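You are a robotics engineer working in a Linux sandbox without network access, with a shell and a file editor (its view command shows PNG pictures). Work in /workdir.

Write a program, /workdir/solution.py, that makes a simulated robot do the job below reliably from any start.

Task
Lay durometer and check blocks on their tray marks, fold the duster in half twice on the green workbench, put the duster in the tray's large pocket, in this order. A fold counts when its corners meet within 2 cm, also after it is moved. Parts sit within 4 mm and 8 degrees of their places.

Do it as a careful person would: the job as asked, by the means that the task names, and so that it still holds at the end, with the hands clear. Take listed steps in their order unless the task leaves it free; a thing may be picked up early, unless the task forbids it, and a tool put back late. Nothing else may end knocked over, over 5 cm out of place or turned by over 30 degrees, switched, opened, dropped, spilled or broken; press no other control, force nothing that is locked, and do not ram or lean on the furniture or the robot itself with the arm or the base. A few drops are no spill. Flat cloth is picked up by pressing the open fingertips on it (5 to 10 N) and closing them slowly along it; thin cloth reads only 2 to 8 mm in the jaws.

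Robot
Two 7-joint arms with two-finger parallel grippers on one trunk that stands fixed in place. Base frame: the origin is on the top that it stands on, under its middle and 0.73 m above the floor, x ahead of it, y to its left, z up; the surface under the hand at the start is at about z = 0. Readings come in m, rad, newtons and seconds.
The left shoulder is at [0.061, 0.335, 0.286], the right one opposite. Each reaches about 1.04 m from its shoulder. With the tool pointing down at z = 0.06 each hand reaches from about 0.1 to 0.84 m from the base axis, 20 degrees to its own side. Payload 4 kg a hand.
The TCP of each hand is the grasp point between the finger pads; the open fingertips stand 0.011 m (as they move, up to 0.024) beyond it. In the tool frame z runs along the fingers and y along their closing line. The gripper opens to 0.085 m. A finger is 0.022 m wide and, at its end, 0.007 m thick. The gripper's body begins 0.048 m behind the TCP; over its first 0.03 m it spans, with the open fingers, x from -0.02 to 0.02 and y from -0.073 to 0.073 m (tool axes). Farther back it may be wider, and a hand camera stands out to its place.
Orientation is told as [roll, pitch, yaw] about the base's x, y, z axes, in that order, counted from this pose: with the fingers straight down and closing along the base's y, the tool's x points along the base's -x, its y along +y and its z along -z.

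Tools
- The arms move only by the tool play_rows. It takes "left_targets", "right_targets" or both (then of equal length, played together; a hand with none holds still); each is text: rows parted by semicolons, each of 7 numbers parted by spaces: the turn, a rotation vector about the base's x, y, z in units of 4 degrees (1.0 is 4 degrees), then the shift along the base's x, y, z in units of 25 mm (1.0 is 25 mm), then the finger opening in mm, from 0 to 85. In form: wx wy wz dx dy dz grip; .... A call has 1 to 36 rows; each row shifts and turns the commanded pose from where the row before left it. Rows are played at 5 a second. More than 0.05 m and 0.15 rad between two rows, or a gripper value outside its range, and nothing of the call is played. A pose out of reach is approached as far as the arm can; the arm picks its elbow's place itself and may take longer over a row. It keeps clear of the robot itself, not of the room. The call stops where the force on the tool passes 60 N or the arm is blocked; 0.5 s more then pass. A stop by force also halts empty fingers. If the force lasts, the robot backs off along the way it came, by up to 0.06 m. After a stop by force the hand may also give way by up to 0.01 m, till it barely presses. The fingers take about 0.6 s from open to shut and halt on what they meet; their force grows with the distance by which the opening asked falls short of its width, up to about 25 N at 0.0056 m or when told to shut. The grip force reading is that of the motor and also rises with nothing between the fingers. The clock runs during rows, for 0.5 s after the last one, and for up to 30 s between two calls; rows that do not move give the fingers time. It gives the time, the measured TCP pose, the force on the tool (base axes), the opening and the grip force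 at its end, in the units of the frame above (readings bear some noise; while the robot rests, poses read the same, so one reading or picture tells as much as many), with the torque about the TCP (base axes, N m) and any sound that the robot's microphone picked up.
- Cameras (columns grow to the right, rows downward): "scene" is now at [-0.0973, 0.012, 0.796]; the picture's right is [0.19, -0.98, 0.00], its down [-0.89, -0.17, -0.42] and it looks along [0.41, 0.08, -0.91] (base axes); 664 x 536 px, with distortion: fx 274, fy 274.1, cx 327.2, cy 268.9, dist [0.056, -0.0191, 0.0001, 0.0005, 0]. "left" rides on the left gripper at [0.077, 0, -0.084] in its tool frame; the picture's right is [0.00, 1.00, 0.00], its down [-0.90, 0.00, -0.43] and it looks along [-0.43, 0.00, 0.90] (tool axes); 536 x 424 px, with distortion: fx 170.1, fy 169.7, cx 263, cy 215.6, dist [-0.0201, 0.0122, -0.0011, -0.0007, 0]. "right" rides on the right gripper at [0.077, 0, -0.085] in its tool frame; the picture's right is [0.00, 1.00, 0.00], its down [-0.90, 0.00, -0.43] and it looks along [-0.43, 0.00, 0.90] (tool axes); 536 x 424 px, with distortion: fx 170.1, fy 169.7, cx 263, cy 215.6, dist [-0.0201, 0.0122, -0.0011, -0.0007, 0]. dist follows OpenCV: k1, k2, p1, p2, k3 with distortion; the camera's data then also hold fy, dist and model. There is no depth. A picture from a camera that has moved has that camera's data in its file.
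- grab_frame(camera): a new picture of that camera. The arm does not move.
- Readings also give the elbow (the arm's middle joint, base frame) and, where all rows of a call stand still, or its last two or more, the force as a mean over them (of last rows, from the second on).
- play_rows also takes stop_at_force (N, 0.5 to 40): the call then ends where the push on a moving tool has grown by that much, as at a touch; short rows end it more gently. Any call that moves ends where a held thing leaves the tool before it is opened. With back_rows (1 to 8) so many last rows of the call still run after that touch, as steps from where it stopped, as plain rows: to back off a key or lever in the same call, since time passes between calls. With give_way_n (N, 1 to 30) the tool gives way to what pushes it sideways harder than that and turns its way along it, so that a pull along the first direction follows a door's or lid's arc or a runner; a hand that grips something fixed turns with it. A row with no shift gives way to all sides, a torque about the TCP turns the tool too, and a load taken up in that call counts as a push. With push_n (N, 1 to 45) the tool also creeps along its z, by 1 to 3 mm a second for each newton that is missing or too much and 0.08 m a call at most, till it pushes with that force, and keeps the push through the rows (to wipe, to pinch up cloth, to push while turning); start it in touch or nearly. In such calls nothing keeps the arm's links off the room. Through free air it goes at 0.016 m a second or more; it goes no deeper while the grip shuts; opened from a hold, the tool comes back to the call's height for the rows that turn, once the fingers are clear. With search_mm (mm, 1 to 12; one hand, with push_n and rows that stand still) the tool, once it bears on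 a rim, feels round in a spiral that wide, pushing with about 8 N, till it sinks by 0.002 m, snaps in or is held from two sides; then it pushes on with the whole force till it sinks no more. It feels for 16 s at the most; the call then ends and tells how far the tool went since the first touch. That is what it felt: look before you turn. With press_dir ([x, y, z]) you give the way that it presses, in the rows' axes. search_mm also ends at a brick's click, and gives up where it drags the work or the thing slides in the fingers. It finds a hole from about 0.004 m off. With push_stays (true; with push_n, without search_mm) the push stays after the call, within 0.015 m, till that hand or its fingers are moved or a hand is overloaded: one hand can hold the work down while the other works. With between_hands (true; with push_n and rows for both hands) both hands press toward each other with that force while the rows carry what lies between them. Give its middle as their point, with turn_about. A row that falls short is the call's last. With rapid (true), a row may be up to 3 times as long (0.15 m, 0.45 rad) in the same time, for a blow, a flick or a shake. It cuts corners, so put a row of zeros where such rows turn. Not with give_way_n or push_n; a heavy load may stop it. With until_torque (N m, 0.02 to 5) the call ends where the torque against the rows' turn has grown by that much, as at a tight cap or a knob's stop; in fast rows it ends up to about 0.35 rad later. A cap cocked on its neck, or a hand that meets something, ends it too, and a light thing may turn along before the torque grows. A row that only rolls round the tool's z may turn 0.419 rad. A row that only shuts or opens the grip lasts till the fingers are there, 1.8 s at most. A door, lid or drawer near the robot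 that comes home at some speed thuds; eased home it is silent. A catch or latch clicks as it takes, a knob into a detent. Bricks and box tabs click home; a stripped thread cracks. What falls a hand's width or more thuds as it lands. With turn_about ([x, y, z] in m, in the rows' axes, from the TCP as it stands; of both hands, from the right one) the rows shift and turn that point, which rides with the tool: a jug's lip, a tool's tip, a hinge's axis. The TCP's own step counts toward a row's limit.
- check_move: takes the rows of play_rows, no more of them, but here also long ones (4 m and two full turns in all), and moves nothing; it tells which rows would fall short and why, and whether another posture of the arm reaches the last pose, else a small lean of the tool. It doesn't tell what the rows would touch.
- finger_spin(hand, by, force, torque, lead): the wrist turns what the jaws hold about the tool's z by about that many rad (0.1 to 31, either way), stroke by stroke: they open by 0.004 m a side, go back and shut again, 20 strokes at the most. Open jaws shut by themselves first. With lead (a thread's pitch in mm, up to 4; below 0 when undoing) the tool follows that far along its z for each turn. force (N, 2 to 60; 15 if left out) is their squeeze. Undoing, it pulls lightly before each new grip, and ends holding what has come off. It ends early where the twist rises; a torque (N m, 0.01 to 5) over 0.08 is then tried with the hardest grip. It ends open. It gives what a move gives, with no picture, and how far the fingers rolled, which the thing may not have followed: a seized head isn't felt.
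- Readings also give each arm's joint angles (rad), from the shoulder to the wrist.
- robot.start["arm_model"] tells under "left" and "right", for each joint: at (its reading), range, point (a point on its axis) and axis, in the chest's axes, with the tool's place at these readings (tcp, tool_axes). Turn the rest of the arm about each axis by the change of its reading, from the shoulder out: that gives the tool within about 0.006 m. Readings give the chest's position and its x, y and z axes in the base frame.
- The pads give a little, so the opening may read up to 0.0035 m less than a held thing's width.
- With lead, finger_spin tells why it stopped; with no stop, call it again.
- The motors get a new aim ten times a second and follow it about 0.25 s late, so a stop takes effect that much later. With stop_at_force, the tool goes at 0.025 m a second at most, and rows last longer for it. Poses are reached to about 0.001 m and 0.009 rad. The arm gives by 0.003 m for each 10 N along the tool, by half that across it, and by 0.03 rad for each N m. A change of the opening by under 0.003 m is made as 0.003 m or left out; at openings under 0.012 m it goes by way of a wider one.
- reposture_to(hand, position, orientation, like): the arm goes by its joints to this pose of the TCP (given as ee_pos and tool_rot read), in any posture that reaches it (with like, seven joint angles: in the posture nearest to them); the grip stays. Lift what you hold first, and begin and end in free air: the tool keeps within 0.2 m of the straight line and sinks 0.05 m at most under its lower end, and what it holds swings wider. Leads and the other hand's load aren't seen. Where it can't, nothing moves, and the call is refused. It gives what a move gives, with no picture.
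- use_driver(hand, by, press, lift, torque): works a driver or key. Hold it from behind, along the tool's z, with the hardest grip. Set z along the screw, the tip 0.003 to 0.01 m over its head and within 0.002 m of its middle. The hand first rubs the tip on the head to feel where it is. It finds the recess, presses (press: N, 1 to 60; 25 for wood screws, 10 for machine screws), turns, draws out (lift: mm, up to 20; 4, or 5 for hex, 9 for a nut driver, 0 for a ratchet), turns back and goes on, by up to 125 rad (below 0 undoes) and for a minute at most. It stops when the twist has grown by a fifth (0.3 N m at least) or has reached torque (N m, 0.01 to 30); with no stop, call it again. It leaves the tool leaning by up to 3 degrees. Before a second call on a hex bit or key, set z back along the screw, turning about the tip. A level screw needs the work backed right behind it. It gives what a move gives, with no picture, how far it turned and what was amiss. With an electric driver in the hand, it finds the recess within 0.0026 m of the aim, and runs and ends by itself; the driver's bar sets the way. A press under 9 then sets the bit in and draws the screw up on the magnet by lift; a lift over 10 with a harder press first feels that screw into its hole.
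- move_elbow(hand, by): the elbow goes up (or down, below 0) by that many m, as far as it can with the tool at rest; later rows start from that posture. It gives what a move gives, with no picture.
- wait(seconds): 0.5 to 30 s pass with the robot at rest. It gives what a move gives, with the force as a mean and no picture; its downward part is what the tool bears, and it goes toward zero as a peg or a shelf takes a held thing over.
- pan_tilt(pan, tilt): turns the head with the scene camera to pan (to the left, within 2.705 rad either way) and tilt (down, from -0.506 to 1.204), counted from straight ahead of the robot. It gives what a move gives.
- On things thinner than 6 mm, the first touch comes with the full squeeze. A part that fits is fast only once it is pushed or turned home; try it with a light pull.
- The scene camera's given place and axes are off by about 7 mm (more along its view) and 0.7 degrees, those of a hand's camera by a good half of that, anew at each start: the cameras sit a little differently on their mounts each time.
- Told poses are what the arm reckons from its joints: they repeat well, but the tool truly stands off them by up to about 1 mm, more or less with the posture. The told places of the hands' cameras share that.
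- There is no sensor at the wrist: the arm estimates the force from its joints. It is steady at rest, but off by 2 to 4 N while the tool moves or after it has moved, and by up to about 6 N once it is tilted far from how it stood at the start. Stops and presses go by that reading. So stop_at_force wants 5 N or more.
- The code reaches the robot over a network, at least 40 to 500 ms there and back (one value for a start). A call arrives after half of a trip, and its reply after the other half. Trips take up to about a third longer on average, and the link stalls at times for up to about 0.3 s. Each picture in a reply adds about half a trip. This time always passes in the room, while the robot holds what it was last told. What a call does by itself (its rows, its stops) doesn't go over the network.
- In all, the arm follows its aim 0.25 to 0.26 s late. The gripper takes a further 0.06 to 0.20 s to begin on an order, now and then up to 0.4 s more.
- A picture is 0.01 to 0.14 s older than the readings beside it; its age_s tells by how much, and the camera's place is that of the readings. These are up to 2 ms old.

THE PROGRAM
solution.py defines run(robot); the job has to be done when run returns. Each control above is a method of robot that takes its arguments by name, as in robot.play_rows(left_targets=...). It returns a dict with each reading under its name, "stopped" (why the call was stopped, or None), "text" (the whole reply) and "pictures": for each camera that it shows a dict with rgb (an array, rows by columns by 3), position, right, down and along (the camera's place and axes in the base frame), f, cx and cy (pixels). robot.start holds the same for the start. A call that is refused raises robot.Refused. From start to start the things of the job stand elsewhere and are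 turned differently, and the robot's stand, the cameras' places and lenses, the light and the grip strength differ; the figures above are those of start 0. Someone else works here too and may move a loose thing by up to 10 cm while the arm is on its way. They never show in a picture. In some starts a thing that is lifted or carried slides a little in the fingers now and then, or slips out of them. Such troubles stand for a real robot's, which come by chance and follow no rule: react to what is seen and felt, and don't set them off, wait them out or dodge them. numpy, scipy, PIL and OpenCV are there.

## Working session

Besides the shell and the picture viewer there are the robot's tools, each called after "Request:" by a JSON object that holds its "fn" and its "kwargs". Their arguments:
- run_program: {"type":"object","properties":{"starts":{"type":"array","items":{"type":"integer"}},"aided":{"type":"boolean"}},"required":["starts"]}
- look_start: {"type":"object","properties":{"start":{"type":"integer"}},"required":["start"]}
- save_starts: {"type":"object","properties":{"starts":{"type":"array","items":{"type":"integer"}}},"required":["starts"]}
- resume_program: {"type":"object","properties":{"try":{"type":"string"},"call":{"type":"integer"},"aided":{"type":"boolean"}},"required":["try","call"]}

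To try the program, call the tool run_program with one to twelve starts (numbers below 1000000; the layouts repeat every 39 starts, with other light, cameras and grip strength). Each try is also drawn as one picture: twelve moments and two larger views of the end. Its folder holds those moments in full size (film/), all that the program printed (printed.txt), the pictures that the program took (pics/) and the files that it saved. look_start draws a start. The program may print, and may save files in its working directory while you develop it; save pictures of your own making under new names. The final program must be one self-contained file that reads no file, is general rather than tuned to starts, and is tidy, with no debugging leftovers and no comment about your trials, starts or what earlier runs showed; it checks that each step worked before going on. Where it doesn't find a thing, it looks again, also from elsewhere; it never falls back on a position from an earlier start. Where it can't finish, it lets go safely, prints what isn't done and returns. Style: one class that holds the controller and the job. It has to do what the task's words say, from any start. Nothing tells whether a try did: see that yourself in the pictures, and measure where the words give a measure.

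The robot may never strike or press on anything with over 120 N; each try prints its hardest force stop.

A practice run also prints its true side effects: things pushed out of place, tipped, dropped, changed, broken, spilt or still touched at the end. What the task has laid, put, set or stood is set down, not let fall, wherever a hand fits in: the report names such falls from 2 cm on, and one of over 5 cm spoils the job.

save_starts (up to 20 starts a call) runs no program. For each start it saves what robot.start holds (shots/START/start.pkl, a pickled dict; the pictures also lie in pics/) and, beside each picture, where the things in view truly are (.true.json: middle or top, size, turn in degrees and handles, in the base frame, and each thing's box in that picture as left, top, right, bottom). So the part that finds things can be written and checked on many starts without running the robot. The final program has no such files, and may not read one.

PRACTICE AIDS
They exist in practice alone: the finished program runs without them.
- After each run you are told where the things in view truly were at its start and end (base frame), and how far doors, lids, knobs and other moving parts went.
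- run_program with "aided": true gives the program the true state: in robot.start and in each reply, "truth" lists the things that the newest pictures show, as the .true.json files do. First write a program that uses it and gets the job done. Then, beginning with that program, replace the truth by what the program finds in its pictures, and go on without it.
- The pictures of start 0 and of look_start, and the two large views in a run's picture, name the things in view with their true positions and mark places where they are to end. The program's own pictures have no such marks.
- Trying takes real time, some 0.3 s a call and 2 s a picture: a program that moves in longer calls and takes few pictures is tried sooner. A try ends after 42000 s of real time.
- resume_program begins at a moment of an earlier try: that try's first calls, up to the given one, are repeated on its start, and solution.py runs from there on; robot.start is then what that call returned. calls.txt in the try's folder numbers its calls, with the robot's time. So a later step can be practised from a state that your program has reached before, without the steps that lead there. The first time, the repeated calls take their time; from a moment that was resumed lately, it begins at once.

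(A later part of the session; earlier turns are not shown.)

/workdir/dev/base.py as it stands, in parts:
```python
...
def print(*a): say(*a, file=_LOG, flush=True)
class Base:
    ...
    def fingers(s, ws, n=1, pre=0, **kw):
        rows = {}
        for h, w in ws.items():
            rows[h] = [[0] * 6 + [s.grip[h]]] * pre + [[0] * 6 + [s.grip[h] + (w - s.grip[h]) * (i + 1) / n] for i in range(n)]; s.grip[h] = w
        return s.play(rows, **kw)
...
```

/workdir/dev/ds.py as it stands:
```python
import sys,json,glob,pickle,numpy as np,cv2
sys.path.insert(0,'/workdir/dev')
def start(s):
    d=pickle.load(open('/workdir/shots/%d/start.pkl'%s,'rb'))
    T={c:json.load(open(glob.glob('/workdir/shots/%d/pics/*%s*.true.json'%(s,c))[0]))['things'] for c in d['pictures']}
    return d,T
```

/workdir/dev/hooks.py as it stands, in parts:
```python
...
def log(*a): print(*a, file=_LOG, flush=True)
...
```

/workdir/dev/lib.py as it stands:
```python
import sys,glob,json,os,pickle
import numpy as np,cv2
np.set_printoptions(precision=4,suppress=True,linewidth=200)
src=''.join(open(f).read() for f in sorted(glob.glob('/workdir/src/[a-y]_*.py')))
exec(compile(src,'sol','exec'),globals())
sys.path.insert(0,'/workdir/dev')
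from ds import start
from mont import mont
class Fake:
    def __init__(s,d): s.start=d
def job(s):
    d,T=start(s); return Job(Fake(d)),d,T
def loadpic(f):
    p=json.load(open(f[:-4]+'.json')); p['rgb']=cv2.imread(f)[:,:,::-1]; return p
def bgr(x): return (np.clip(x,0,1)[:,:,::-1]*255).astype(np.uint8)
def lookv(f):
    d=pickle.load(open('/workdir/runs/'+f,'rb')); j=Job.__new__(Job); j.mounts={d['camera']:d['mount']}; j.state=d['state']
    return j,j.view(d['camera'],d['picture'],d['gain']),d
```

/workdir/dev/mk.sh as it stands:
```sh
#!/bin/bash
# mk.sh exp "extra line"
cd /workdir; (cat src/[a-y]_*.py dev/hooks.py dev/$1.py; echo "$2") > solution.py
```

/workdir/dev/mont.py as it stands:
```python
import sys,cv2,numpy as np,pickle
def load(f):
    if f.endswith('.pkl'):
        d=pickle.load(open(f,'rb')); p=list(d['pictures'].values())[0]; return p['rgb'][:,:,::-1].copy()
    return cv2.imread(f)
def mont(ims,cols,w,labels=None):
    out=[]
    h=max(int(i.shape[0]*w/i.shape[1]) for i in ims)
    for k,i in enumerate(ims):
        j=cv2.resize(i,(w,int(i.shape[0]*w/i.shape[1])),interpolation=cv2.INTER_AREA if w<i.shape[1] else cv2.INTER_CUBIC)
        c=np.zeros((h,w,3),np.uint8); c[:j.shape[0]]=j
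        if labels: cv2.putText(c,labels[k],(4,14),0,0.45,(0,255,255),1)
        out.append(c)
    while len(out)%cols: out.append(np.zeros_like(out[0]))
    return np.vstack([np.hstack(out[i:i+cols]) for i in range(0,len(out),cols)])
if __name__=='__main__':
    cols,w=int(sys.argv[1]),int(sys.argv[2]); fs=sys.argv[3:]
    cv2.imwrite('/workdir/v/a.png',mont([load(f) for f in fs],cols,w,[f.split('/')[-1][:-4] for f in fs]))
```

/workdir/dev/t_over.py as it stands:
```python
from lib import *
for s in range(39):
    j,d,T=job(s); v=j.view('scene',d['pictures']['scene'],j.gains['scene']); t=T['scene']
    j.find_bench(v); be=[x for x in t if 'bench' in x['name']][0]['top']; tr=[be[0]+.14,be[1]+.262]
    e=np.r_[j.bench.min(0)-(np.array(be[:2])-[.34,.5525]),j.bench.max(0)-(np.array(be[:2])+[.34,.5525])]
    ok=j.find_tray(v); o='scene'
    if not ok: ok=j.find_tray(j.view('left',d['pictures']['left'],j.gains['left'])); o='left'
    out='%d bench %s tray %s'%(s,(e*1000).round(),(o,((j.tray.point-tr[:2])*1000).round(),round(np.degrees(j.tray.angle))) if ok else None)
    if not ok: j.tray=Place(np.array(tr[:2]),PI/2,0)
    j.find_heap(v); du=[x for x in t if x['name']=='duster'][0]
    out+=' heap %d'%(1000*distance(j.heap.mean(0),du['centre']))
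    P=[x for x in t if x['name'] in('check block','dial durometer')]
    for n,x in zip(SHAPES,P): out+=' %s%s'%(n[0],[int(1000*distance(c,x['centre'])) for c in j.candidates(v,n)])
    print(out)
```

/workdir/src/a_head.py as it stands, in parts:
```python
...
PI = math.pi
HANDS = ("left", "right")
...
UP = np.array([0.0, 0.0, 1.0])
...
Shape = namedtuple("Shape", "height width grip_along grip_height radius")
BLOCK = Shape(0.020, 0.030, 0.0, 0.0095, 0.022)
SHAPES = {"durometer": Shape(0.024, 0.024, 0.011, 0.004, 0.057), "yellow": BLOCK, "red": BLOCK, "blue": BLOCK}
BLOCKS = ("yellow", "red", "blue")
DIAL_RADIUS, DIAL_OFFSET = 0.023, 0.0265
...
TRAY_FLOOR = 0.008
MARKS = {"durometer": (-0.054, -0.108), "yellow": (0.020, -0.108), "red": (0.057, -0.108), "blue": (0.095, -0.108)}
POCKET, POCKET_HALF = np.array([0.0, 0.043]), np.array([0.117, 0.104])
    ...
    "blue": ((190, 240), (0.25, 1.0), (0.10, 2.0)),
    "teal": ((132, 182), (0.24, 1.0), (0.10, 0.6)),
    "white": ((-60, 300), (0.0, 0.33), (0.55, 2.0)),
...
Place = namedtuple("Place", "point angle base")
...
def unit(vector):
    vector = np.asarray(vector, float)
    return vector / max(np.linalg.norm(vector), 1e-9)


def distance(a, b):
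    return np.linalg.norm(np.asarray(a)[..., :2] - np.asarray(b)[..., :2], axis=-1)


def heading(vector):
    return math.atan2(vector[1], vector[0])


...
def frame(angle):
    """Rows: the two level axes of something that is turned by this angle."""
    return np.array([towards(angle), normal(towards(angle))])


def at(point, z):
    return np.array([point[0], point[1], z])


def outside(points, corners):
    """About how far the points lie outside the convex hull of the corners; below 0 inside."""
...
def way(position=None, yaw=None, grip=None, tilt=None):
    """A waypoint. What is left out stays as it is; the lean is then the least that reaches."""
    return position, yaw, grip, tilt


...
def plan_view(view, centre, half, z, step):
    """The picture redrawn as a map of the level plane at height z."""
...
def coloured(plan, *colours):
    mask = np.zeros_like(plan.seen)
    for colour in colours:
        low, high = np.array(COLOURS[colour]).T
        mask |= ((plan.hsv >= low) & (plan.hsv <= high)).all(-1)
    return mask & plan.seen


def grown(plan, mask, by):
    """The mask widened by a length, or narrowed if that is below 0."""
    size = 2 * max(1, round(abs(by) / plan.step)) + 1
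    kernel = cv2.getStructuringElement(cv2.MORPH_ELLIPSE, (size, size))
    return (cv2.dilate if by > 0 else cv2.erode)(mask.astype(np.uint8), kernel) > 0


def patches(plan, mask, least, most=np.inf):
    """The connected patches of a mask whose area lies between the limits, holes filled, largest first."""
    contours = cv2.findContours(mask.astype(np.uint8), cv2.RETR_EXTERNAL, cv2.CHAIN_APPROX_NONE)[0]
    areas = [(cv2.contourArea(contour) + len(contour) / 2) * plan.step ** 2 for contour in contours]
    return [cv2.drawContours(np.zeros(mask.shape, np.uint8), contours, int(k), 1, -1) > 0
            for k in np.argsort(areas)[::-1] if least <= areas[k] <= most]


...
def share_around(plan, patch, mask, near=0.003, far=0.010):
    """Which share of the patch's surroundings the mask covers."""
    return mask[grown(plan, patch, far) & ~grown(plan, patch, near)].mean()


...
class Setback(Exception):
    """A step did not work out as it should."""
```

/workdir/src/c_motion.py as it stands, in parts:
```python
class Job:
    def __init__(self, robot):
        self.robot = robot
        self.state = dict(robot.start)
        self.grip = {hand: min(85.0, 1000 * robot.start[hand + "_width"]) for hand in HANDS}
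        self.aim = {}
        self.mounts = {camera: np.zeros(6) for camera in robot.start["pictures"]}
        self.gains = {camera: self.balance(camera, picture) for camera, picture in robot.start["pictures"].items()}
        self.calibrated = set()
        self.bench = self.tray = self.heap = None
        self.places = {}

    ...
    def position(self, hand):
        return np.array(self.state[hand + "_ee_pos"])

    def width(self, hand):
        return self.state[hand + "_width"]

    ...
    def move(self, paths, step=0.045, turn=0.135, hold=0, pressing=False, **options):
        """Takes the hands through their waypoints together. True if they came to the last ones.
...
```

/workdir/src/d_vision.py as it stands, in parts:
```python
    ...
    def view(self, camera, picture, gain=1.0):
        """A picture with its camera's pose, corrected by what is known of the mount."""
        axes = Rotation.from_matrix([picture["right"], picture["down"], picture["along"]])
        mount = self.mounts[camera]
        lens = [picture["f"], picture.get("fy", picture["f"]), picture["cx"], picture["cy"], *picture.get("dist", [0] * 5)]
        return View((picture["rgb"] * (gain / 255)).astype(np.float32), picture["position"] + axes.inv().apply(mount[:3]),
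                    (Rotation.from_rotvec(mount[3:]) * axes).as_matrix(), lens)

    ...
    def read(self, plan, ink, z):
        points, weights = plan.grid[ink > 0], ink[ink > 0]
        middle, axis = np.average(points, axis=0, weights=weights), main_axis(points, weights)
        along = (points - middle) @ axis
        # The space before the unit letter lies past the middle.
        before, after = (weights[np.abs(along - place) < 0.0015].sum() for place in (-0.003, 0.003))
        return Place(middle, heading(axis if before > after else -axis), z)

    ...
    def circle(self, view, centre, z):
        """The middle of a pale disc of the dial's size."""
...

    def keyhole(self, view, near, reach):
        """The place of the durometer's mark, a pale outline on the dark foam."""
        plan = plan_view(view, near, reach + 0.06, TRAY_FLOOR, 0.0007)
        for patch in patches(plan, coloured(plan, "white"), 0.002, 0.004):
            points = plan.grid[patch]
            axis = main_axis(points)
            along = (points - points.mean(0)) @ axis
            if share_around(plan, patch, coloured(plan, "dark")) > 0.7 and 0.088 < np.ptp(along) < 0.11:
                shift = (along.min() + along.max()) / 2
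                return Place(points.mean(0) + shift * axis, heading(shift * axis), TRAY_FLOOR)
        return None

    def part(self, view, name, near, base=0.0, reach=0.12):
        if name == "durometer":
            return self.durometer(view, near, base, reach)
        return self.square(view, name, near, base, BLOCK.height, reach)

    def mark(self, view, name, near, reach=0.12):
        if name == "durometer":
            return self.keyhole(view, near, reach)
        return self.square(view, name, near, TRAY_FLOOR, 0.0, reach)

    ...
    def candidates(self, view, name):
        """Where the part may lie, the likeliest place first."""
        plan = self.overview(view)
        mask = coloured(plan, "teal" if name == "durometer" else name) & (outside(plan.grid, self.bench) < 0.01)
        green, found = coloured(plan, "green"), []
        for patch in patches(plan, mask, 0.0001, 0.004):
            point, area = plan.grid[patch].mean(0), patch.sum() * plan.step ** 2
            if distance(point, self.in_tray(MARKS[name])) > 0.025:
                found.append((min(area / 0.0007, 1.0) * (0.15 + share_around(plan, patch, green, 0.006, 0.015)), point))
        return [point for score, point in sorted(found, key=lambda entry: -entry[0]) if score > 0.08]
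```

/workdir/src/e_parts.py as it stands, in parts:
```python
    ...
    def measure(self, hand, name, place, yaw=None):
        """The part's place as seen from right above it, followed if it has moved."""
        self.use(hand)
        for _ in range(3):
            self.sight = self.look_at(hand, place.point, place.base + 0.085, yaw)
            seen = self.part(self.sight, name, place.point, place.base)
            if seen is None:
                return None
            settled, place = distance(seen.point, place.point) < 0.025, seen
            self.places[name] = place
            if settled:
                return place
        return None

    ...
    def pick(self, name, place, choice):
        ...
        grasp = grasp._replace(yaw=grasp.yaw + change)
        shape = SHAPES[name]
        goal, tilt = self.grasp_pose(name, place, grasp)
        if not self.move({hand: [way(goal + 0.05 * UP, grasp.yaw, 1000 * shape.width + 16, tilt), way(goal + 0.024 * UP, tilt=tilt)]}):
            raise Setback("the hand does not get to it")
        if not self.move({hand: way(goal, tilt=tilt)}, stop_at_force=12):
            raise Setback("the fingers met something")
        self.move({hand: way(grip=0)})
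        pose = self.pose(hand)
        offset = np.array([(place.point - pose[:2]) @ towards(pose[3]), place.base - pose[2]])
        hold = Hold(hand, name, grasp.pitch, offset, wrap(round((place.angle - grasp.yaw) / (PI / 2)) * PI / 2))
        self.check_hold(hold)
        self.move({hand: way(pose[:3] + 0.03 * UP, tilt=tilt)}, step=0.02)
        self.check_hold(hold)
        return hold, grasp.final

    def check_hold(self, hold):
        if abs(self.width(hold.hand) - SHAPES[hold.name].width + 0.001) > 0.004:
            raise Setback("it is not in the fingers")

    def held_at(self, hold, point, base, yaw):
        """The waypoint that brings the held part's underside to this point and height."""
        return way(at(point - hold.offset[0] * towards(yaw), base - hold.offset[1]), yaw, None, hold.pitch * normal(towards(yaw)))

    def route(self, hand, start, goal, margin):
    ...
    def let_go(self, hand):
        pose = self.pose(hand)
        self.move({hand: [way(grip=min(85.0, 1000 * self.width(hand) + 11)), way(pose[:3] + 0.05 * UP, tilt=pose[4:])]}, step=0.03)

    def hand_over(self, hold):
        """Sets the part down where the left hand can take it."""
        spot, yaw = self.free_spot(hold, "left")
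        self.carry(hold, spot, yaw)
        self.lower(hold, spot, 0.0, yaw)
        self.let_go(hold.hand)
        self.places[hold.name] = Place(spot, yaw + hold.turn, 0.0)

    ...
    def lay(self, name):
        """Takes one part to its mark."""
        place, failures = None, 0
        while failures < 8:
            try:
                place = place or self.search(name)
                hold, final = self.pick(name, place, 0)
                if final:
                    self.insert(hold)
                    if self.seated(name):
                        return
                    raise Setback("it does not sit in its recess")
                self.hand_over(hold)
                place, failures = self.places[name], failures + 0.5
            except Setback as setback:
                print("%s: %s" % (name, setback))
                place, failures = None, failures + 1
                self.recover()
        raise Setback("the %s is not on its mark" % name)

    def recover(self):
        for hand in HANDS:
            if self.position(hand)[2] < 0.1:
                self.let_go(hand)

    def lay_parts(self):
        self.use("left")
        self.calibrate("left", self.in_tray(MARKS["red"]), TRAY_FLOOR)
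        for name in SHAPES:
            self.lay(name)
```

View /workdir/v/a.png

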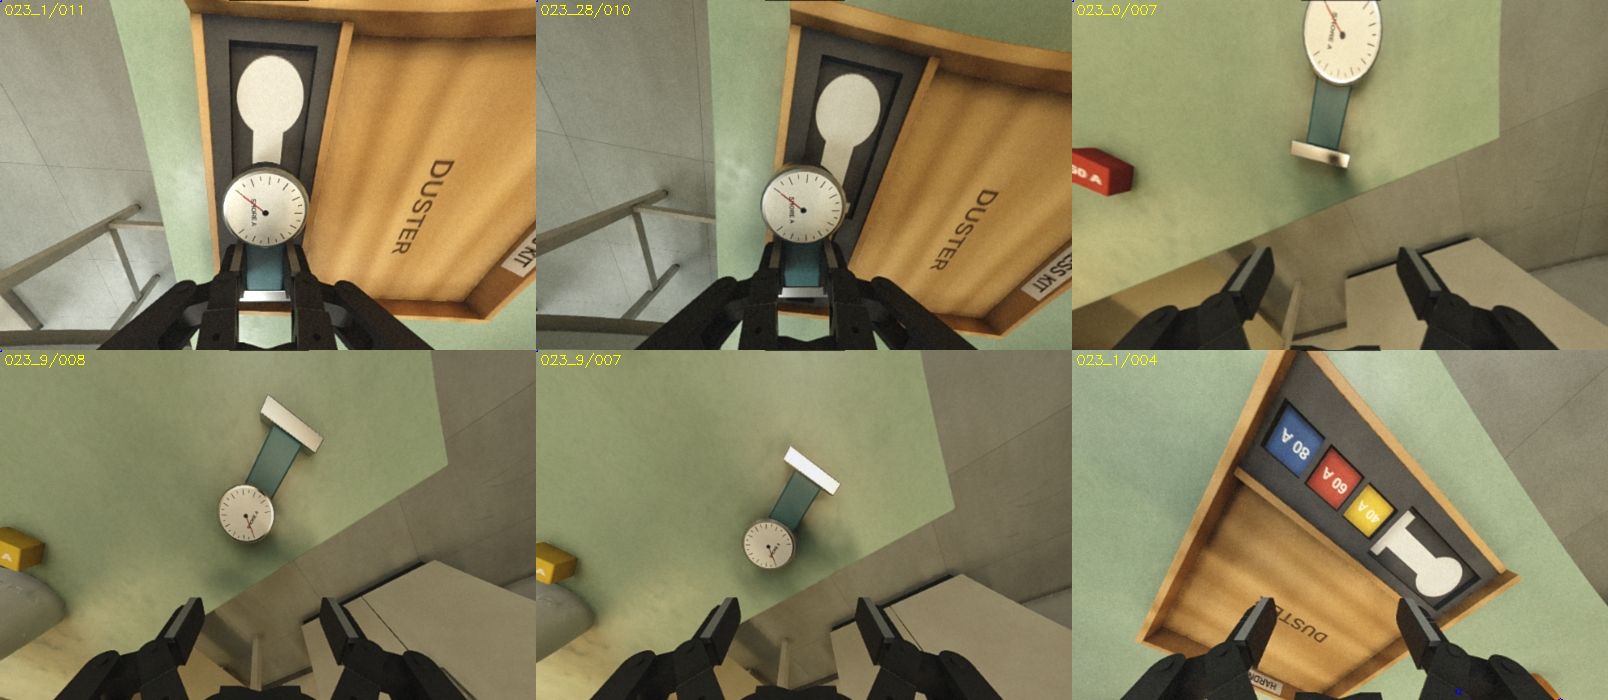

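```bash
cd /workdir; python3 - <<'E'
s=open('src/d_vision.py').read()
a=s.index('    def keyhole'); b=s.index('    def part(')
s=s[:a]+'''    def keyhole(self, view, near, reach):
        """The place of the durometer's mark, from the disc and neck of its pale outline."""
        plan = plan_view(view, near, reach + 0.06, TRAY_FLOOR, 0.0007)
        for patch in patches(plan, coloured(plan, "white"), 0.0018, 0.004):
            depth = cv2.distanceTransform(patch.astype(np.uint8), cv2.DIST_L2, 5) * plan.step
            if abs(depth.max() - DIAL_RADIUS) < 0.003 and share_around(plan, patch, coloured(plan, "dark")) > 0.6:
                disc = self.circle(view, plan.grid.reshape(-1, 2)[depth.argmax()], TRAY_FLOOR)
                neck = plan.grid[patch & (np.abs(distance(plan.grid, disc) - 0.036) < 0.008)]
                if len(neck) > 300:
                    axis = unit(neck.mean(0) - disc)
                    return Place(disc + DIAL_OFFSET * axis, heading(axis), TRAY_FLOOR)
        return None

'''+s[b:]
open('src/d_vision.py','w').write(s)
s=open('src/a_head.py').read()
s=s.replace('"teal": ((132, 182), (0.24, 1.0), (0.10, 0.6))','"teal": ((124, 190), (0.13, 1.0), (0.10, 0.6))')
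open('src/a_head.py','w').write(s)
E
cd dev; cat > t.py <<'E'
from lib import *
for f in ['023_start1/look_011.pkl','023_start1/look_016.pkl','023_start28/look_010.pkl','023_start28/look_014.pkl']+['023_start%d/look_%03d.pkl'%(s,k) for s in (1,0,9) for k in range(1,6)]:
    j,v,d=lookv(f); tr=np.array([.41,.345]) if '9/' not in f else np.array([.31,.345])
    if 'look_00' in f:
        m=lookv(f[:-7]+'019.pkl'); 
        import re; mo=np.array([float(x) for x in re.findall(r'None \[(.*)\]',open('/workdir/runs/'+f.split('/')[0]+'/log.txt').readline())[0].split()])
        j.mounts['left']=mo; v=j.view('left',d['picture'],d['gain'])
    out=[]
    for n in SHAPES:
        m=j.mark(v,n,tr+np.array(MARKS[n])@frame(PI/2),0.03)
        out.append(m and '%s %.1f'%(((m.point-tr)*1000).round(1),np.degrees(m.angle)))
    print(f,out)
for f in ['023_start0/look_007.pkl','023_start9/look_008.pkl','023_start9/look_007.pkl']:
    j,v,d=lookv(f); t=[t for t in d['truth'] if 'duro' in t['name']][0]
    print(j.part(v,'durometer',np.array(t['centre'][:2])),t['centre'],t['yaw'])
E
python3 t.py; python3 t_over.py | awk '{for(i=1;i<=NF;i++) if($i ~ /^d\[/) print $i,$(i+1)}' | tr '\n' ' '
```

```text
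023_start1/look_011.pkl ['[107. -55.] 89.2', None, None, None]
023_start1/look_016.pkl ['[106.8 -55. ] 89.6', None, None, None]
023_start28/look_010.pkl ['[106.4 -54.7] 90.5', None, None, None]
023_start28/look_014.pkl ['[107.1 -54.7] 89.4', None, None, None]
023_start1/look_001.pkl ['[106.5 -55. ] 89.6', '[107.   20.1] 89.9', '[107.9  59.5] 90.0', '[107.5  98.7] 89.9']
023_start1/look_002.pkl [None, '[106.6  17.6] 89.8', '[107.3  58.2] 89.8', '[106.9  96. ] 90.1']
023_start1/look_003.pkl ['[106.5 -55. ] 89.8', '[105.8  19.8] 90.3', '[105.8  58.6] 90.0', '[105.9  96.9] 89.9']
023_start1/look_004.pkl ['[106.5 -55.4] 89.8', '[106.6  19.8] 90.1', '[107.   58.4] 89.9', '[107.   95.5] 90.1']
023_start1/look_005.pkl ['[106.4 -55.7] 89.5', '[107.3  19. ] 90.0', '[107.1  58.2] 90.0', '[106.9  96.3] 90.2']
023_start0/look_001.pkl [None, '[106.4  20.6] 89.8', '[106.7  59.4] 89.8', '[107.   97.9] 89.9']
023_start0/look_002.pkl [None, '[104.6  19.2] 89.9', '[106.2  58.6] 90.0', '[106.1  95.8] 90.0']
023_start0/look_003.pkl ['[106.4 -54.4] 89.8', '[105.1  20. ] 90.1', '[105.   58.9] 90.0', '[104.9  97.3] 89.8']
023_start0/look_004.pkl ['[106.5 -54.7] 89.5', '[106.4  19.8] 90.0', '[106.7  58.9] 90.0', '[106.1  96.9] 90.0']
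023_start0/look_005.pkl ['[106.1 -55.1] 89.4', '[106.  20.] 90.0', '[106.4  58.3] 90.0', '[106.4  96.7] 89.9']
023_start9/look_001.pkl [None, '[107.2  20.2] 90.1', '[107.5  59.2] 90.2', '[107.1  97.2] 90.0']
023_start9/look_002.pkl [None, '[107.2  17.5] 89.8', '[107.3  58.8] 90.0', '[107.1  95.7] 90.0']
023_start9/look_003.pkl ['[107.5 -54.6] 90.0', '[106.7  20.2] 90.2', '[106.  59.] 90.2', '[105.7  97.2] 89.9']
023_start9/look_004.pkl [None, '[107.3  19.6] 90.0', '[107.1  58.6] 90.1', '[106.6  96.7] 89.9']
023_start9/look_005.pkl ['[107.1 -56.1] 89.7', '[106.8  19.4] 90.1', '[107.2  57.8] 89.7', '[107.  96.] 89.9']
Place(point=array([ 0.4965, -0.3885]), angle=-2.2427541601710774, base=0.0) [0.496, -0.39, 0.012] -127.0
Place(point=array([ 0.375 , -0.3982]), angle=0.43759767080333356, base=0.0) [0.375, -0.397, 0.012] 25.0
Place(point=array([ 0.375 , -0.3988]), angle=0.42989919910858054, base=0.0) [0.375, -0.397, 0.012] 25.0
d[29, 125] d[24, 166] d[31, 169] d[15] y[16] d[36] y[11] d[26] y[10] d[27] y[6] d[12, 193] d[10, 205] d[28, 188] d[12] y[13] d[34, 229] d[27, 132] d[142, 30] d[26, 113] d[17, 109] d[28] y[11, d[25, 162] d[8, 161] d[19, 108] d[26, 111] d[14, 225] d[21, 221] d[23, 188] d[237, 20] d[8, 93] d[18, 352] d[18, 190] d[21, 199] d[21] y[14, d[15, 211, d[34, 218] d[10, 187] d[24, 95, d[211, 39] d[6, 84] d[26, 207] d[28, 108] d[24, 242] 
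```

```bash
cd /workdir; python3 - <<'E'
s=open('src/d_vision.py').read()
s=s.replace('''        mask = coloured(plan, "teal" if name == "durometer" else name) & (outside(plan.grid, self.bench) < 0.01)
''','''        mask = coloured(plan, name) if name in BLOCKS else coloured(plan, "teal") & ~grown(plan, coloured(plan, "blue"), 0.009)
        mask &= outside(plan.grid, self.bench) < 0.01
''')
open('src/d_vision.py','w').write(s)
s=open('src/a_head.py').read()
s=s.replace('MARKS = {"durometer": (-0.054, -0.108), "yellow": (0.020, -0.108), "red": (0.057, -0.108), "blue": (0.095, -0.108)}','MARKS = {"durometer": (-0.055, -0.107), "yellow": (0.020, -0.107), "red": (0.0585, -0.107), "blue": (0.097, -0.107)}')
s=s.replace("BLOCK = Shape(0.020, 0.030,","BLOCK = Shape(0.020, 0.030,").replace("Shape(0.024, 0.024, 0.011","Shape(0.024, 0.026, 0.011")
open('src/a_head.py','w').write(s)
s=open('src/c_motion.py').read()
s=s.replace("self.bench = self.tray = self.heap = None","self.bench = self.tray = self.heap = self.sight = self.hold = None")
open('src/c_motion.py','w').write(s)
s=open('src/e_parts.py').read()
s=s.replace("            if seen is None:\n                return None\n","            if seen is None or outside(seen.point, self.bench) > 0:\n                return None\n")
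s=s.replace('''        self.check_hold(hold)
        self.move({hand: way(pose[:3] + 0.03 * UP, tilt=tilt)}, step=0.02)
        self.check_hold(hold)
        return hold, grasp.final

    def check_hold(self, hold):
        if abs(self.width(hold.hand) - SHAPES[hold.name].width + 0.001) > 0.004:
            raise Setback("it is not in the fingers")
''','''        self.check_hold(hold)
        self.hold = hold
        self.move({hand: way(pose[:3] + 0.03 * UP, tilt=tilt)}, step=0.02)
        self.check_hold(hold)
        return hold, grasp.final

    def holds(self, hold):
        return abs(self.width(hold.hand) - SHAPES[hold.name].width) < 0.004

    def check_hold(self, hold):
        if not self.holds(hold):
            raise Setback("it is not in the fingers")
''')
s=s.replace('''        pose = self.pose(hand)
        self.move({hand: [way(grip=min(85.0''','''        pose, self.hold = self.pose(hand), None
        self.move({hand: [way(grip=min(85.0''')
s=s.replace('''    def recover(self):
        for hand in HANDS:
            if self.position(hand)[2] < 0.1:
                self.let_go(hand)
''','''    def recover(self):
        """Sets down what is still held and frees the fingers."""
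        hold = self.hold
        if hold and self.holds(hold):
            try:
                self.hand_over(hold)
            except Setback:
                pose = self.pose(hold.hand)
                if self.holds(hold):
                    self.move({hold.hand: way(at(pose, -hold.offset[1]), tilt=pose[4:])}, stop_at_force=8)
        for hand in HANDS:
            if self.position(hand)[2] < 0.07 or self.grip[hand] == 0:
                self.let_go(hand)
''')
open('src/e_parts.py','w').write(s)
E
cd dev; python3 t_over.py | awk '{for(i=1;i<=NF;i++) if($i ~ /^d\[/) print $i}' | tr '\n' ' '; cd ..; sed -i 's/while failures < 8/while failures < 4/' src/e_parts.py; dev/mk.sh p1 ""
```

```text
d[29] d[24] d[31] d[15] d[36] d[26] d[27] d[12] d[10] d[28] d[12] d[34] d[27] d[30] d[26] d[17] d[28] d[25] d[8] d[19] d[26] d[14] d[21] d[23] d[20] d[8] d[18] d[18] d[21] d[21] d[15] d[34] d[10] d[24] d[39] d[6] d[26] d[28] d[24] 
```

Request:
{"fn": "run_program", "kwargs": {"starts": [0,1,9,28], "aided": true}}

```text
start 0: the program ran to its end; ended at 291 s after 172 calls; force stops 0; side effects: none; picture: runs/024_start0/film.png
truly, at the start (base frame, m): dial durometer middle [0.496, -0.39, 0.012], turned -127.0 degrees; check block middle [0.186, -0.348, 0.01], turned -147.0 degrees; check block middle [0.278, -0.361, 0.01], turned -57.0 degrees; check block middle [0.503, -0.263, 0.01], turned 106.0 degrees; duster middle [0.424, -0.053, 0.02], its own corners [[0.507, -0.083, 0.021], [0.476, 0.027, 0.001], [0.422, -0.005, 0.033], [0.398, -0.152, 0.001]], 25% lying open; green workbench top [0.27, 0.083, 0.0], turned 90.0 degrees; tray's large pocket top [0.367, 0.345, 0.008], turned 90.0 degrees; wooden kit tray middle [0.41, 0.345, 0.015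], turned 90.0 degrees
truly, at the end (base frame, m): dial durometer middle [0.518, 0.289, 0.023], turned 90.0 degrees; check block middle [0.518, 0.364, 0.021], turned 90.0 degrees; check block middle [0.517, 0.404, 0.021], turned 90.0 degrees; check block middle [0.517, 0.44, 0.021], turned 90.0 degrees; duster middle [0.424, -0.053, 0.02], its own corners [[0.507, -0.083, 0.021], [0.476, 0.027, 0.001], [0.422, -0.005, 0.033], [0.398, -0.152, 0.001]], 25% lying open; green workbench top [0.27, 0.083, 0.0], turned 90.0 degrees; tray's large pocket top [0.367, 0.345, 0.008], turned 90.0 degrees; wooden kit tray middle [0.41, 0.345, 0.015], turned 90.0 degrees
truly, parts that move: stapler arm turns from 0 (shut) to 9 (open) degrees: -0 at the start, -0 to -0 on the way, -0 at the end
durometer: its mark was not found
blue: it is not in the fingers

start 1: the program ran to its end; ended at 220 s after 128 calls; force stops 0; side effects: none; picture: runs/024_start1/film.png
truly, at the start (base frame, m): dial durometer middle [0.224, -0.268, 0.012], turned -125.0 degrees; check block middle [0.483, -0.281, 0.01], turned 13.0 degrees; check block middle [0.556, -0.268, 0.01], turned -35.0 degrees; check block middle [0.372, -0.202, 0.01], turned 148.0 degrees; duster middle [0.405, -0.043, 0.018], its own corners [[0.502, -0.046, 0.021], [0.406, 0.041, 0.001], [0.3, 0.073, 0.001], [0.411, -0.181, 0.001]], 36% lying open; green workbench top [0.27, 0.083, 0.0], turned 90.0 degrees; tray's large pocket top [0.367, 0.345, 0.008], turned 90.0 degrees; wooden kit tray middle [0.41, 0.345, 0.015], turned 90.0 degrees
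truly, at the end (base frame, m): dial durometer middle [0.518, 0.289, 0.023], turned 89.0 degrees; check block middle [0.518, 0.366, 0.021], turned 90.0 degrees; check block middle [0.518, 0.403, 0.021], turned 90.0 degrees; check block middle [0.518, 0.441, 0.021], turned 90.0 degrees; duster middle [0.405, -0.043, 0.018], its own corners [[0.502, -0.046, 0.021], [0.406, 0.041, 0.001], [0.3, 0.073, 0.001], [0.411, -0.181, 0.001]], 36% lying open; green workbench top [0.27, 0.083, 0.0], turned 90.0 degrees; tray's large pocket top [0.367, 0.345, 0.008], turned 90.0 degrees; wooden kit tray middle [0.41, 0.345, 0.015], turned 90.0 degrees
truly, parts that move: stapler arm turns from 0 (shut) to 9 (open) degrees: -0 at the start, -0 to -0 on the way, -0 at the end

start 9: the program ran to its end; ended at 134 s after 104 calls; force stops 0; side effects: none; picture: runs/024_start9/film.png
truly, at the start (base frame, m): dial durometer middle [0.375, -0.397, 0.012], turned 25.0 degrees; check block middle [0.139, -0.3, 0.01], turned -72.0 degrees; check block middle [0.428, -0.229, 0.01], turned 89.0 degrees; check block middle [0.355, -0.21, 0.01], turned -7.0 degrees; duster middle [0.274, 0.012, 0.019], its own corners [[0.351, -0.032, 0.028], [0.296, 0.082, 0.001], [0.253, 0.142, 0.006], [0.263, -0.067, 0.001]], 30% lying open; green workbench top [0.17, 0.083, 0.0], turned 90.0 degrees; tray's large pocket top [0.267, 0.345, 0.008], turned 90.0 degrees; wooden kit tray middle [0.31, 0.345, 0.015], turned 90.0 degrees
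truly, at the end (base frame, m): dial durometer middle [0.43, 0.119, 0.012], turned 136.0 degrees; check block middle [0.139, -0.3, 0.01], turned -72.0 degrees; check block middle [0.428, -0.229, 0.01], turned 89.0 degrees; check block middle [0.355, -0.21, 0.01], turned -7.0 degrees; duster middle [0.274, 0.012, 0.019], its own corners [[0.351, -0.032, 0.028], [0.296, 0.082, 0.001], [0.253, 0.142, 0.006], [0.263, -0.067, 0.001]], 30% lying open; green workbench top [0.17, 0.083, 0.0], turned 90.0 degrees; tray's large pocket top [0.267, 0.345, 0.008], turned 90.0 degrees; wooden kit tray middle [0.31, 0.345, 0.015], turned 90.0 degrees
durometer: it was lost from sight
durometer: its mark was not found
durometer: its mark was not found
durometer: its mark was not found
, line 835, in lay_parts
    self.lay(name)
    ~~~~~~~~^^^^^^
  File "solution.py", line 882, in g
    try: r = f(j, *a, **k)
             ~^^^^^^^^^^^^
  File "solution.py", line 815, in lay
    raise Setback("the %s is not on its mark" % name)
<run_path>.Setback: the durometer is not on its mark

start 28: the program ran to its end; ended at 291 s after 168 calls; force stops 0; side effects: none; picture: runs/024_start28/film.png
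truly, at the start (base frame, m): dial durometer middle [0.379, -0.421, 0.012], turned 175.0 degrees; check block middle [0.201, -0.264, 0.01], turned 73.0 degrees; check block middle [0.437, -0.166, 0.01], turned -42.0 degrees; check block middle [0.477, -0.237, 0.01], turned -41.0 degrees; duster middle [0.415, -0.084, 0.022], its own corners [[0.496, -0.102, 0.02], [0.462, 0.004, 0.022], [0.422, 0.008, 0.005], [0.393, -0.199, 0.001]], 26% lying open; green workbench top [0.27, 0.083, 0.0], turned 90.0 degrees; tray's large pocket top [0.367, 0.345, 0.008], turned 90.0 degrees; wooden kit tray middle [0.41, 0.345, 0.015], turned 90.0 degrees
truly, at the end (base frame, m): dial durometer middle [0.52, 0.295, 0.023], turned 90.0 degrees; check block middle [0.518, 0.37, 0.021], turned 90.0 degrees; check block middle [0.516, 0.406, 0.021], turned 90.0 degrees; check block middle [0.517, 0.445, 0.021], turned 90.0 degrees; duster middle [0.417, -0.089, 0.021], its own corners [[0.511, -0.109, 0.018], [0.463, 0.005, 0.021], [0.412, 0.014, 0.001], [0.391, -0.209, 0.001]], 30% lying open; green workbench top [0.27, 0.083, 0.0], turned 90.0 degrees; tray's large pocket top [0.368, 0.348, 0.008], turned 91.0 degrees; wooden kit tray middle [0.411, 0.349, 0.015], turned 91.0 degrees
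truly, parts that move: stapler arm turns from 0 (shut) to 9 (open) degrees: -0 at the start, -0 to -0 on the way, -0 at the end
durometer: it is not in the fingers
durometer: it does not sit in its recess
```

```bash
cd /workdir/runs; f(){ grep -v -e ' carry ' -e free_spot $1 | sed -E 's/\[\[(left|right) ([a-z]+) ([-0-9.]+) \[[^]]*\] [-0-9.]+\]/[\1 \2 \3/' | cut -c1-200; }; f 024_start28/log.txt | head -42; echo; f 024_start0/log.txt | grep -n -e SETB -e SHORT -e 'lower' -e None -e held| head -30; echo;  f 024_start9/log.txt | head -20
```

```text
20 calibrate [left [0.5283, 0.3924] 0.0080] -> None [-0.0032 -0.0018  0.0017  0.004  -0.0078  0.0021]
25 part [view7 durometer [0.357, -0.4242] 0.0000] -> P(380.3 -422.9 a174.5 z0) err [ 1.3 -1.9] yaw -0.5 z 0.012 tilt 0
28 part [view8 durometer [0.3803, -0.4229] 0.0000] -> P(379.4 -421.9 a174.7 z0) err [ 0.4 -0.9] yaw -0.3 z 0.012 tilt 0
33 pick [durometer P(380.3 -422.9 a174.5 z0) 0] SETBACK it is not in the fingers
38 part [view10 durometer [0.3288, -0.3653] 0.0000] -> P(351.1 -360.3 a177.7 z0) err [0.1 0.7] yaw -1.3 z 0.012 tilt 0
41 part [view11 durometer [0.3511, -0.3603] 0.0000] -> P(351.9 -362.3 a177.8 z0) err [ 0.9 -1.3] yaw -1.2 z 0.012 tilt 0
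47 pick [durometer P(351.1 -360.3 a177.7 z0) 0] -> [right durometer 0.0000 False] w 0.0259
55 lower [right durometer 0.0000 [0.52, 0.09] 0.0000 3.1385] -> 0.0009 stopped in row 6 (right hand): the force on the tool changed by as much as was asked; the commanded pose now lies on the row's li
65 part [view12 durometer [0.52, 0.09] 0.0000] -> P(519.7 90.7 a179.2 z0) err [-0.3  0.7] yaw -0.8 z 0.012 tilt 0
71 pick [durometer P(520.0 90.0 a179.8 z0) 0] -> [left durometer 0.0000 True] w 0.0259
75 mark [view13 durometer [0.5469, 0.2804]] -> P(516.1 290.1 a91.7 z8) held rel [-10.6   0.3] z -0.0198 yaw 0.3 tilt 8
77 mark [view14 durometer [0.5161, 0.2901]] -> P(517.2 290.3 a89.6 z8) held rel [-10.8   0.5] z -0.0202 yaw 0.2 tilt 9
80 lower [left durometer 0.0000 [0.5172, 0.2903] 0.0080 1.5634] -> 0.0196 stopped in row 4 (left hand): the force on the tool changed by as much as was asked; the commanded pose now lies on the row's 
  SHORT t 98.0 None []
    left miss [ 0.002  0.005 -0.007  0.013 -0.002  0.004] aim [ 0.517  0.301  0.046  1.561 -0.003 -0.002] [-0.129, 0.74, -0.267, 1.792, 0.291, 0.649, 1.264]
101 part [view15 durometer [0.5172, 0.2903] 0.0080] -> P(519.2 295.0 a90.0 z8) err [0.2 0. ] yaw -0.0 z 0.023 tilt 0
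101 seated [durometer] -> False 
110 part [view18 durometer [0.5292, 0.3695] 0.0080] -> P(554.0 322.6 a-160.8 z8) err [35.  27.6] yaw 109.2 z 0.023 tilt 0
111 part [view19 durometer [0.554, 0.3226] 0.0080] -> P(519.0 295.2 a91.5 z8) err [0.  0.2] yaw 1.5 z 0.023 tilt 0
113 part [view20 durometer [0.519, 0.2952] 0.0080] -> P(519.4 295.0 a89.7 z8) err [0.4 0. ] yaw -0.3 z 0.023 tilt 0
114 part [view21 durometer [0.5194, 0.295] 0.0080] -> P(519.2 295.0 a89.8 z8) err [0.2 0. ] yaw -0.2 z 0.023 tilt 0
119 pick [durometer P(519.4 295.0 a89.7 z8) 0] -> [left durometer 0.0000 True] w 0.0259
121 mark [view22 durometer [0.5172, 0.2903]] -> P(518.5 294.9 a89.6 z8) held rel [-11.6   0.2] z -0.0172 yaw 0.5 tilt 0
125 lower [left durometer 0.0000 [0.5185, 0.2949] 0.0080 1.5643] -> 0.0078 None
128 part [view23 durometer [0.5185, 0.2949] 0.0080] -> P(520.2 295.5 a89.4 z8) err [ 0.2 -0.5] yaw -0.6 z 0.023 tilt 0
128 seated [durometer] -> True 
128 lay [durometer] -> None 
134 part [view25 yellow [0.1946, -0.268] 0.0000] -> P(201.1 -263.4 a73.5 z0) err [0.1 0.6] yaw 0.5 z 0.01 tilt 0
  SHORT t 139.2 None ["right hand out of reach, approached as far as the arm can: row 9 (row 9: the arm would meet the robot's body; short by 0.009 m and 0.105 rad)"]
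    right miss [ 0.017  0.001  0.03  -0.211  0.119  0.021] aim [ 0.091 -0.255  0.08   3.064 -0.561  0.213] [0.344, 0.545, -0.941, 2.466, 0.412, 0.901, -1.96]
148 calibrate [right [0.2011, -0.2634] 0.0200] -> None [-0.0007 -0.0007 -0.0007  0.0018  0.0028 -0.0052]
154 part [view31 yellow [0.2011, -0.2634] 0.0000] -> P(202.2 -264.6 a73.5 z0) err [ 1.2 -0.6] yaw 0.5 z 0.01 tilt 0
160 pick [yellow P(201.1 -263.4 a73.5 z0) 0] -> [right yellow -0.4200 False] w 0.0289
167 lower [right yellow -0.4200 [0.34, 0.06] 0.0000 2.8474] -> 0.0006 None
177 part [view32 yellow [0.34, 0.06] 0.0000] -> P(339.2 59.6 a73.1 z0) err [0.2 0.6] yaw 0.1 z 0.01 tilt 0
183 pick [yellow P(340.0 60.0 a73.1 z0) 0] -> [left yellow 0.0000 True] w 0.0289
187 mark [view33 yellow [0.519, 0.3699]] -> P(518.0 370.1 a90.1 z8) held rel [-0.8  0.2] z -0.0220 yaw 0.2 tilt 1
191 lower [left yellow 0.0000 [0.518, 0.3701] 0.0080 1.5721] -> 0.0111 stopped in row 6 (left hand): the force on the tool changed by as much as was asked; the commanded pose now lies on the row's lin
194 part [view34 yellow [0.518, 0.3701] 0.0080] -> P(518.4 370.2 a90.0 z8) err [0.4 0.2] yaw 0.0 z 0.021 tilt 0
194 seated [yellow] -> True 
194 lay [yellow] -> None 
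201 part [view36 red [0.4318, -0.1829] 0.0000] -> P(438.3 -165.9 a136.7 z0) err [1.3 0.1] yaw 178.7 z 0.01 tilt 0

1:21 calibrate [left [0.5319, 0.4083] 0.0080] -> None [-0.0003 -0.0012 -0.0038  0.0016 -0.0044  0.0044]
6:45 lower [right durometer 0.0000 [0.55, 0.06] 0.0000 3.8711] -> 0.0001 None
9:66 mark [view11 durometer [0.5398, 0.2951]] -> P(516.4 290.1 a89.5 z8) held rel [-11.6  -0.3] z -0.0145 yaw 0.7 tilt 0
10:68 mark [view12 durometer [0.5164, 0.2901]] -> P(509.9 363.3 a121.2 z8) held rel [-11.8  -0.1] z -0.0151 yaw 0.6 tilt 0
11:71 mark [view13 durometer [0.5099, 0.3633]] -> None held rel [-11.9  -0.7] z -0.0159 yaw 0.1 tilt 0
12:81 lower [left durometer 0.0000 [0.49, 0.12] 0.0000 2.2270] -> 0.0000 None
16:97 mark [view20 durometer [0.5228, 0.294]] -> P(516.6 289.9 a89.4 z8) held rel [-11.   -0.9] z -0.0143 yaw 0.0 tilt 1
17:102 lower [left durometer 0.0000 [0.5166, 0.2899] 0.0080 1.5607] -> 0.0111 stopped in row 6 (left hand): the force on the tool changed by as much as was asked; the commanded pose now lies on the row's
20:105 lay [durometer] -> None 
22:  SHORT t 116.6 None ["right hand out of reach, approached as far as the arm can: row 4 (row 4: the arm would meet the robot's body; short by 0.011 m and 0.105 rad)"]
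24:126 calibrate [right [0.1861, -0.3505] 0.0200] -> None [ 0.0002  0.0001  0.0023  0.0025 -0.0004 -0.001 ]
25:  SHORT t 130.0 None ["right hand out of reach, approached as far as the arm can: row 12 (row 12: the arm would meet the robot's body; short by 0.004 m and 0.087 rad)"]
29:143 lower [right yellow -0.5200 [0.25, -0.06] 0.0000 3.2603] -> 0.0003 None
32:167 mark [view31 yellow [0.5174, 0.3649]] -> P(516.3 364.6 a90.0 z8) held rel [ 0.1 -0.5] z -0.0223 yaw -0.0 tilt 1
33:173 lower [left yellow 0.0000 [0.5163, 0.3646] 0.0080 1.5704] -> 0.0112 stopped in row 6 (left hand): the force on the tool changed by as much as was asked; the commanded pose now lies on the row's li
36:176 lay [yellow] -> None 
40:199 lower [right red -0.1800 [0.28, 0.03] 0.0000 3.4220] -> 0.0000 None
43:220 mark [view37 red [0.5163, 0.4031]] -> P(516.4 403.5 a90.2 z8) held rel [ 0.4 -0.9] z -0.0224 yaw -0.2 tilt 1
44:225 lower [left red 0.0000 [0.5164, 0.4035] 0.0080 1.5740] -> 0.0109 stopped in row 6 (left hand): the force on the tool changed by as much as was asked; the commanded pose now lies on the row's line,
47:228 lay [red] -> None 
50:241 pick [blue P(503.0 -263.5 a105.7 z0) 0] SETBACK it is not in the fingers
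54:260 lower [right blue 0.0000 [0.55, 0.06] 0.0000 1.9711] -> -0.0003 None
57:280 mark [view46 blue [0.5163, 0.442]] -> P(516.1 440.8 a90.0 z8) held rel [-0.6 -0.6] z -0.0224 yaw 0.4 tilt 1
58:285 lower [left blue 0.0000 [0.5161, 0.4408] 0.0080 1.5704] -> 0.0109 stopped in row 6 (left hand): the force on the tool changed by as much as was asked; the commanded pose now lies on the row's line
61:288 lay [blue] -> None 

19 calibrate [left [0.4388, 0.4093] 0.0080] -> None [ 0.0008 -0.0036  0.0069 -0.0052  0.0003  0.0015]
24 part [view7 durometer [0.3996, -0.3828] 0.0000] -> P(374.8 -398.7 a24.9 z0) err [-0.2 -1.7] yaw -0.1 z 0.012 tilt 0
25 part [view8 durometer [0.3748, -0.3987] 0.0000] -> P(374.9 -398.2 a25.2 z0) err [-0.1 -1.2] yaw 0.2 z 0.012 tilt 0
27 part [view9 durometer [0.3749, -0.3982] 0.0000] -> None 
27 pick [durometer P(374.9 -398.2 a25.2 z0) 0] SETBACK it was lost from sight
28 part [view11 durometer [0.3992, -0.3827] 0.0000] -> P(374.8 -396.0 a26.4 z0) err [-0.2  1. ] yaw 1.4 z 0.012 tilt 0
30 part [view12 durometer [0.3748, -0.396] 0.0000] -> P(374.3 -395.9 a27.0 z0) err [-0.7  1.1] yaw 2.0 z 0.012 tilt 0
31 part [view13 durometer [0.3743, -0.3959] 0.0000] -> P(374.1 -395.9 a27.7 z0) err [-0.9  1.1] yaw 2.7 z 0.012 tilt 0
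37 pick [durometer P(374.3 -395.9 a27.0 z0) 0] -> [right durometer 0.0000 False] w 0.026
43 lower [right durometer 0.0000 [0.43, -0.09] 0.0000 3.5777] -> -0.0001 None
57 part [view14 durometer [0.43, -0.09] 0.0000] -> P(430.3 -88.8 a25.8 z0) err [0.3 0.2] yaw 0.8 z 0.012 tilt 0
62 pick [durometer P(430.0 -90.0 a25.0 z0) 0] -> [left durometer 0.0000 True] w 0.026
67 mark [view15 durometer [0.4408, 0.2958]] -> P(416.9 289.7 a89.8 z8) held rel [-12.9   0.4] z -0.0148 yaw -0.1 tilt 0
69 mark [view16 durometer [0.4169, 0.2897]] -> P(406.9 355.9 a143.5 z8) held rel [-12.    0.2] z -0.0150 yaw 0.3 tilt 0
72 mark [view17 durometer [0.4069, 0.3559]] -> None held rel [-11.4   0. ] z -0.0148 yaw -0.6 tilt 0
80 lower [left durometer 0.0000 [0.43, 0.12] 0.0000 2.5640] -> -0.0002 None
83 part [view23 durometer [0.4299, 0.1352] 0.0000] -> P(430.3 120.2 a146.4 z0) err [0.3 0.2] yaw -0.6 z 0.012 tilt 0
85 part [view24 durometer [0.4303, 0.1202] 0.0000] -> P(430.5 120.1 a145.7 z0) err [0.5 0.1] yaw -1.3 z 0.012 tilt 0
90 pick [durometer P(430.3 120.2 a146.4 z0) 0] -> [left durometer 0.0000 True] w 0.026
93 mark [view25 durometer [0.4452, 0.2967]] -> P(417.2 289.7 a89.8 z8) held rel [-12.7   0.6] z -0.0158 yaw 0.1 tilt 0
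```

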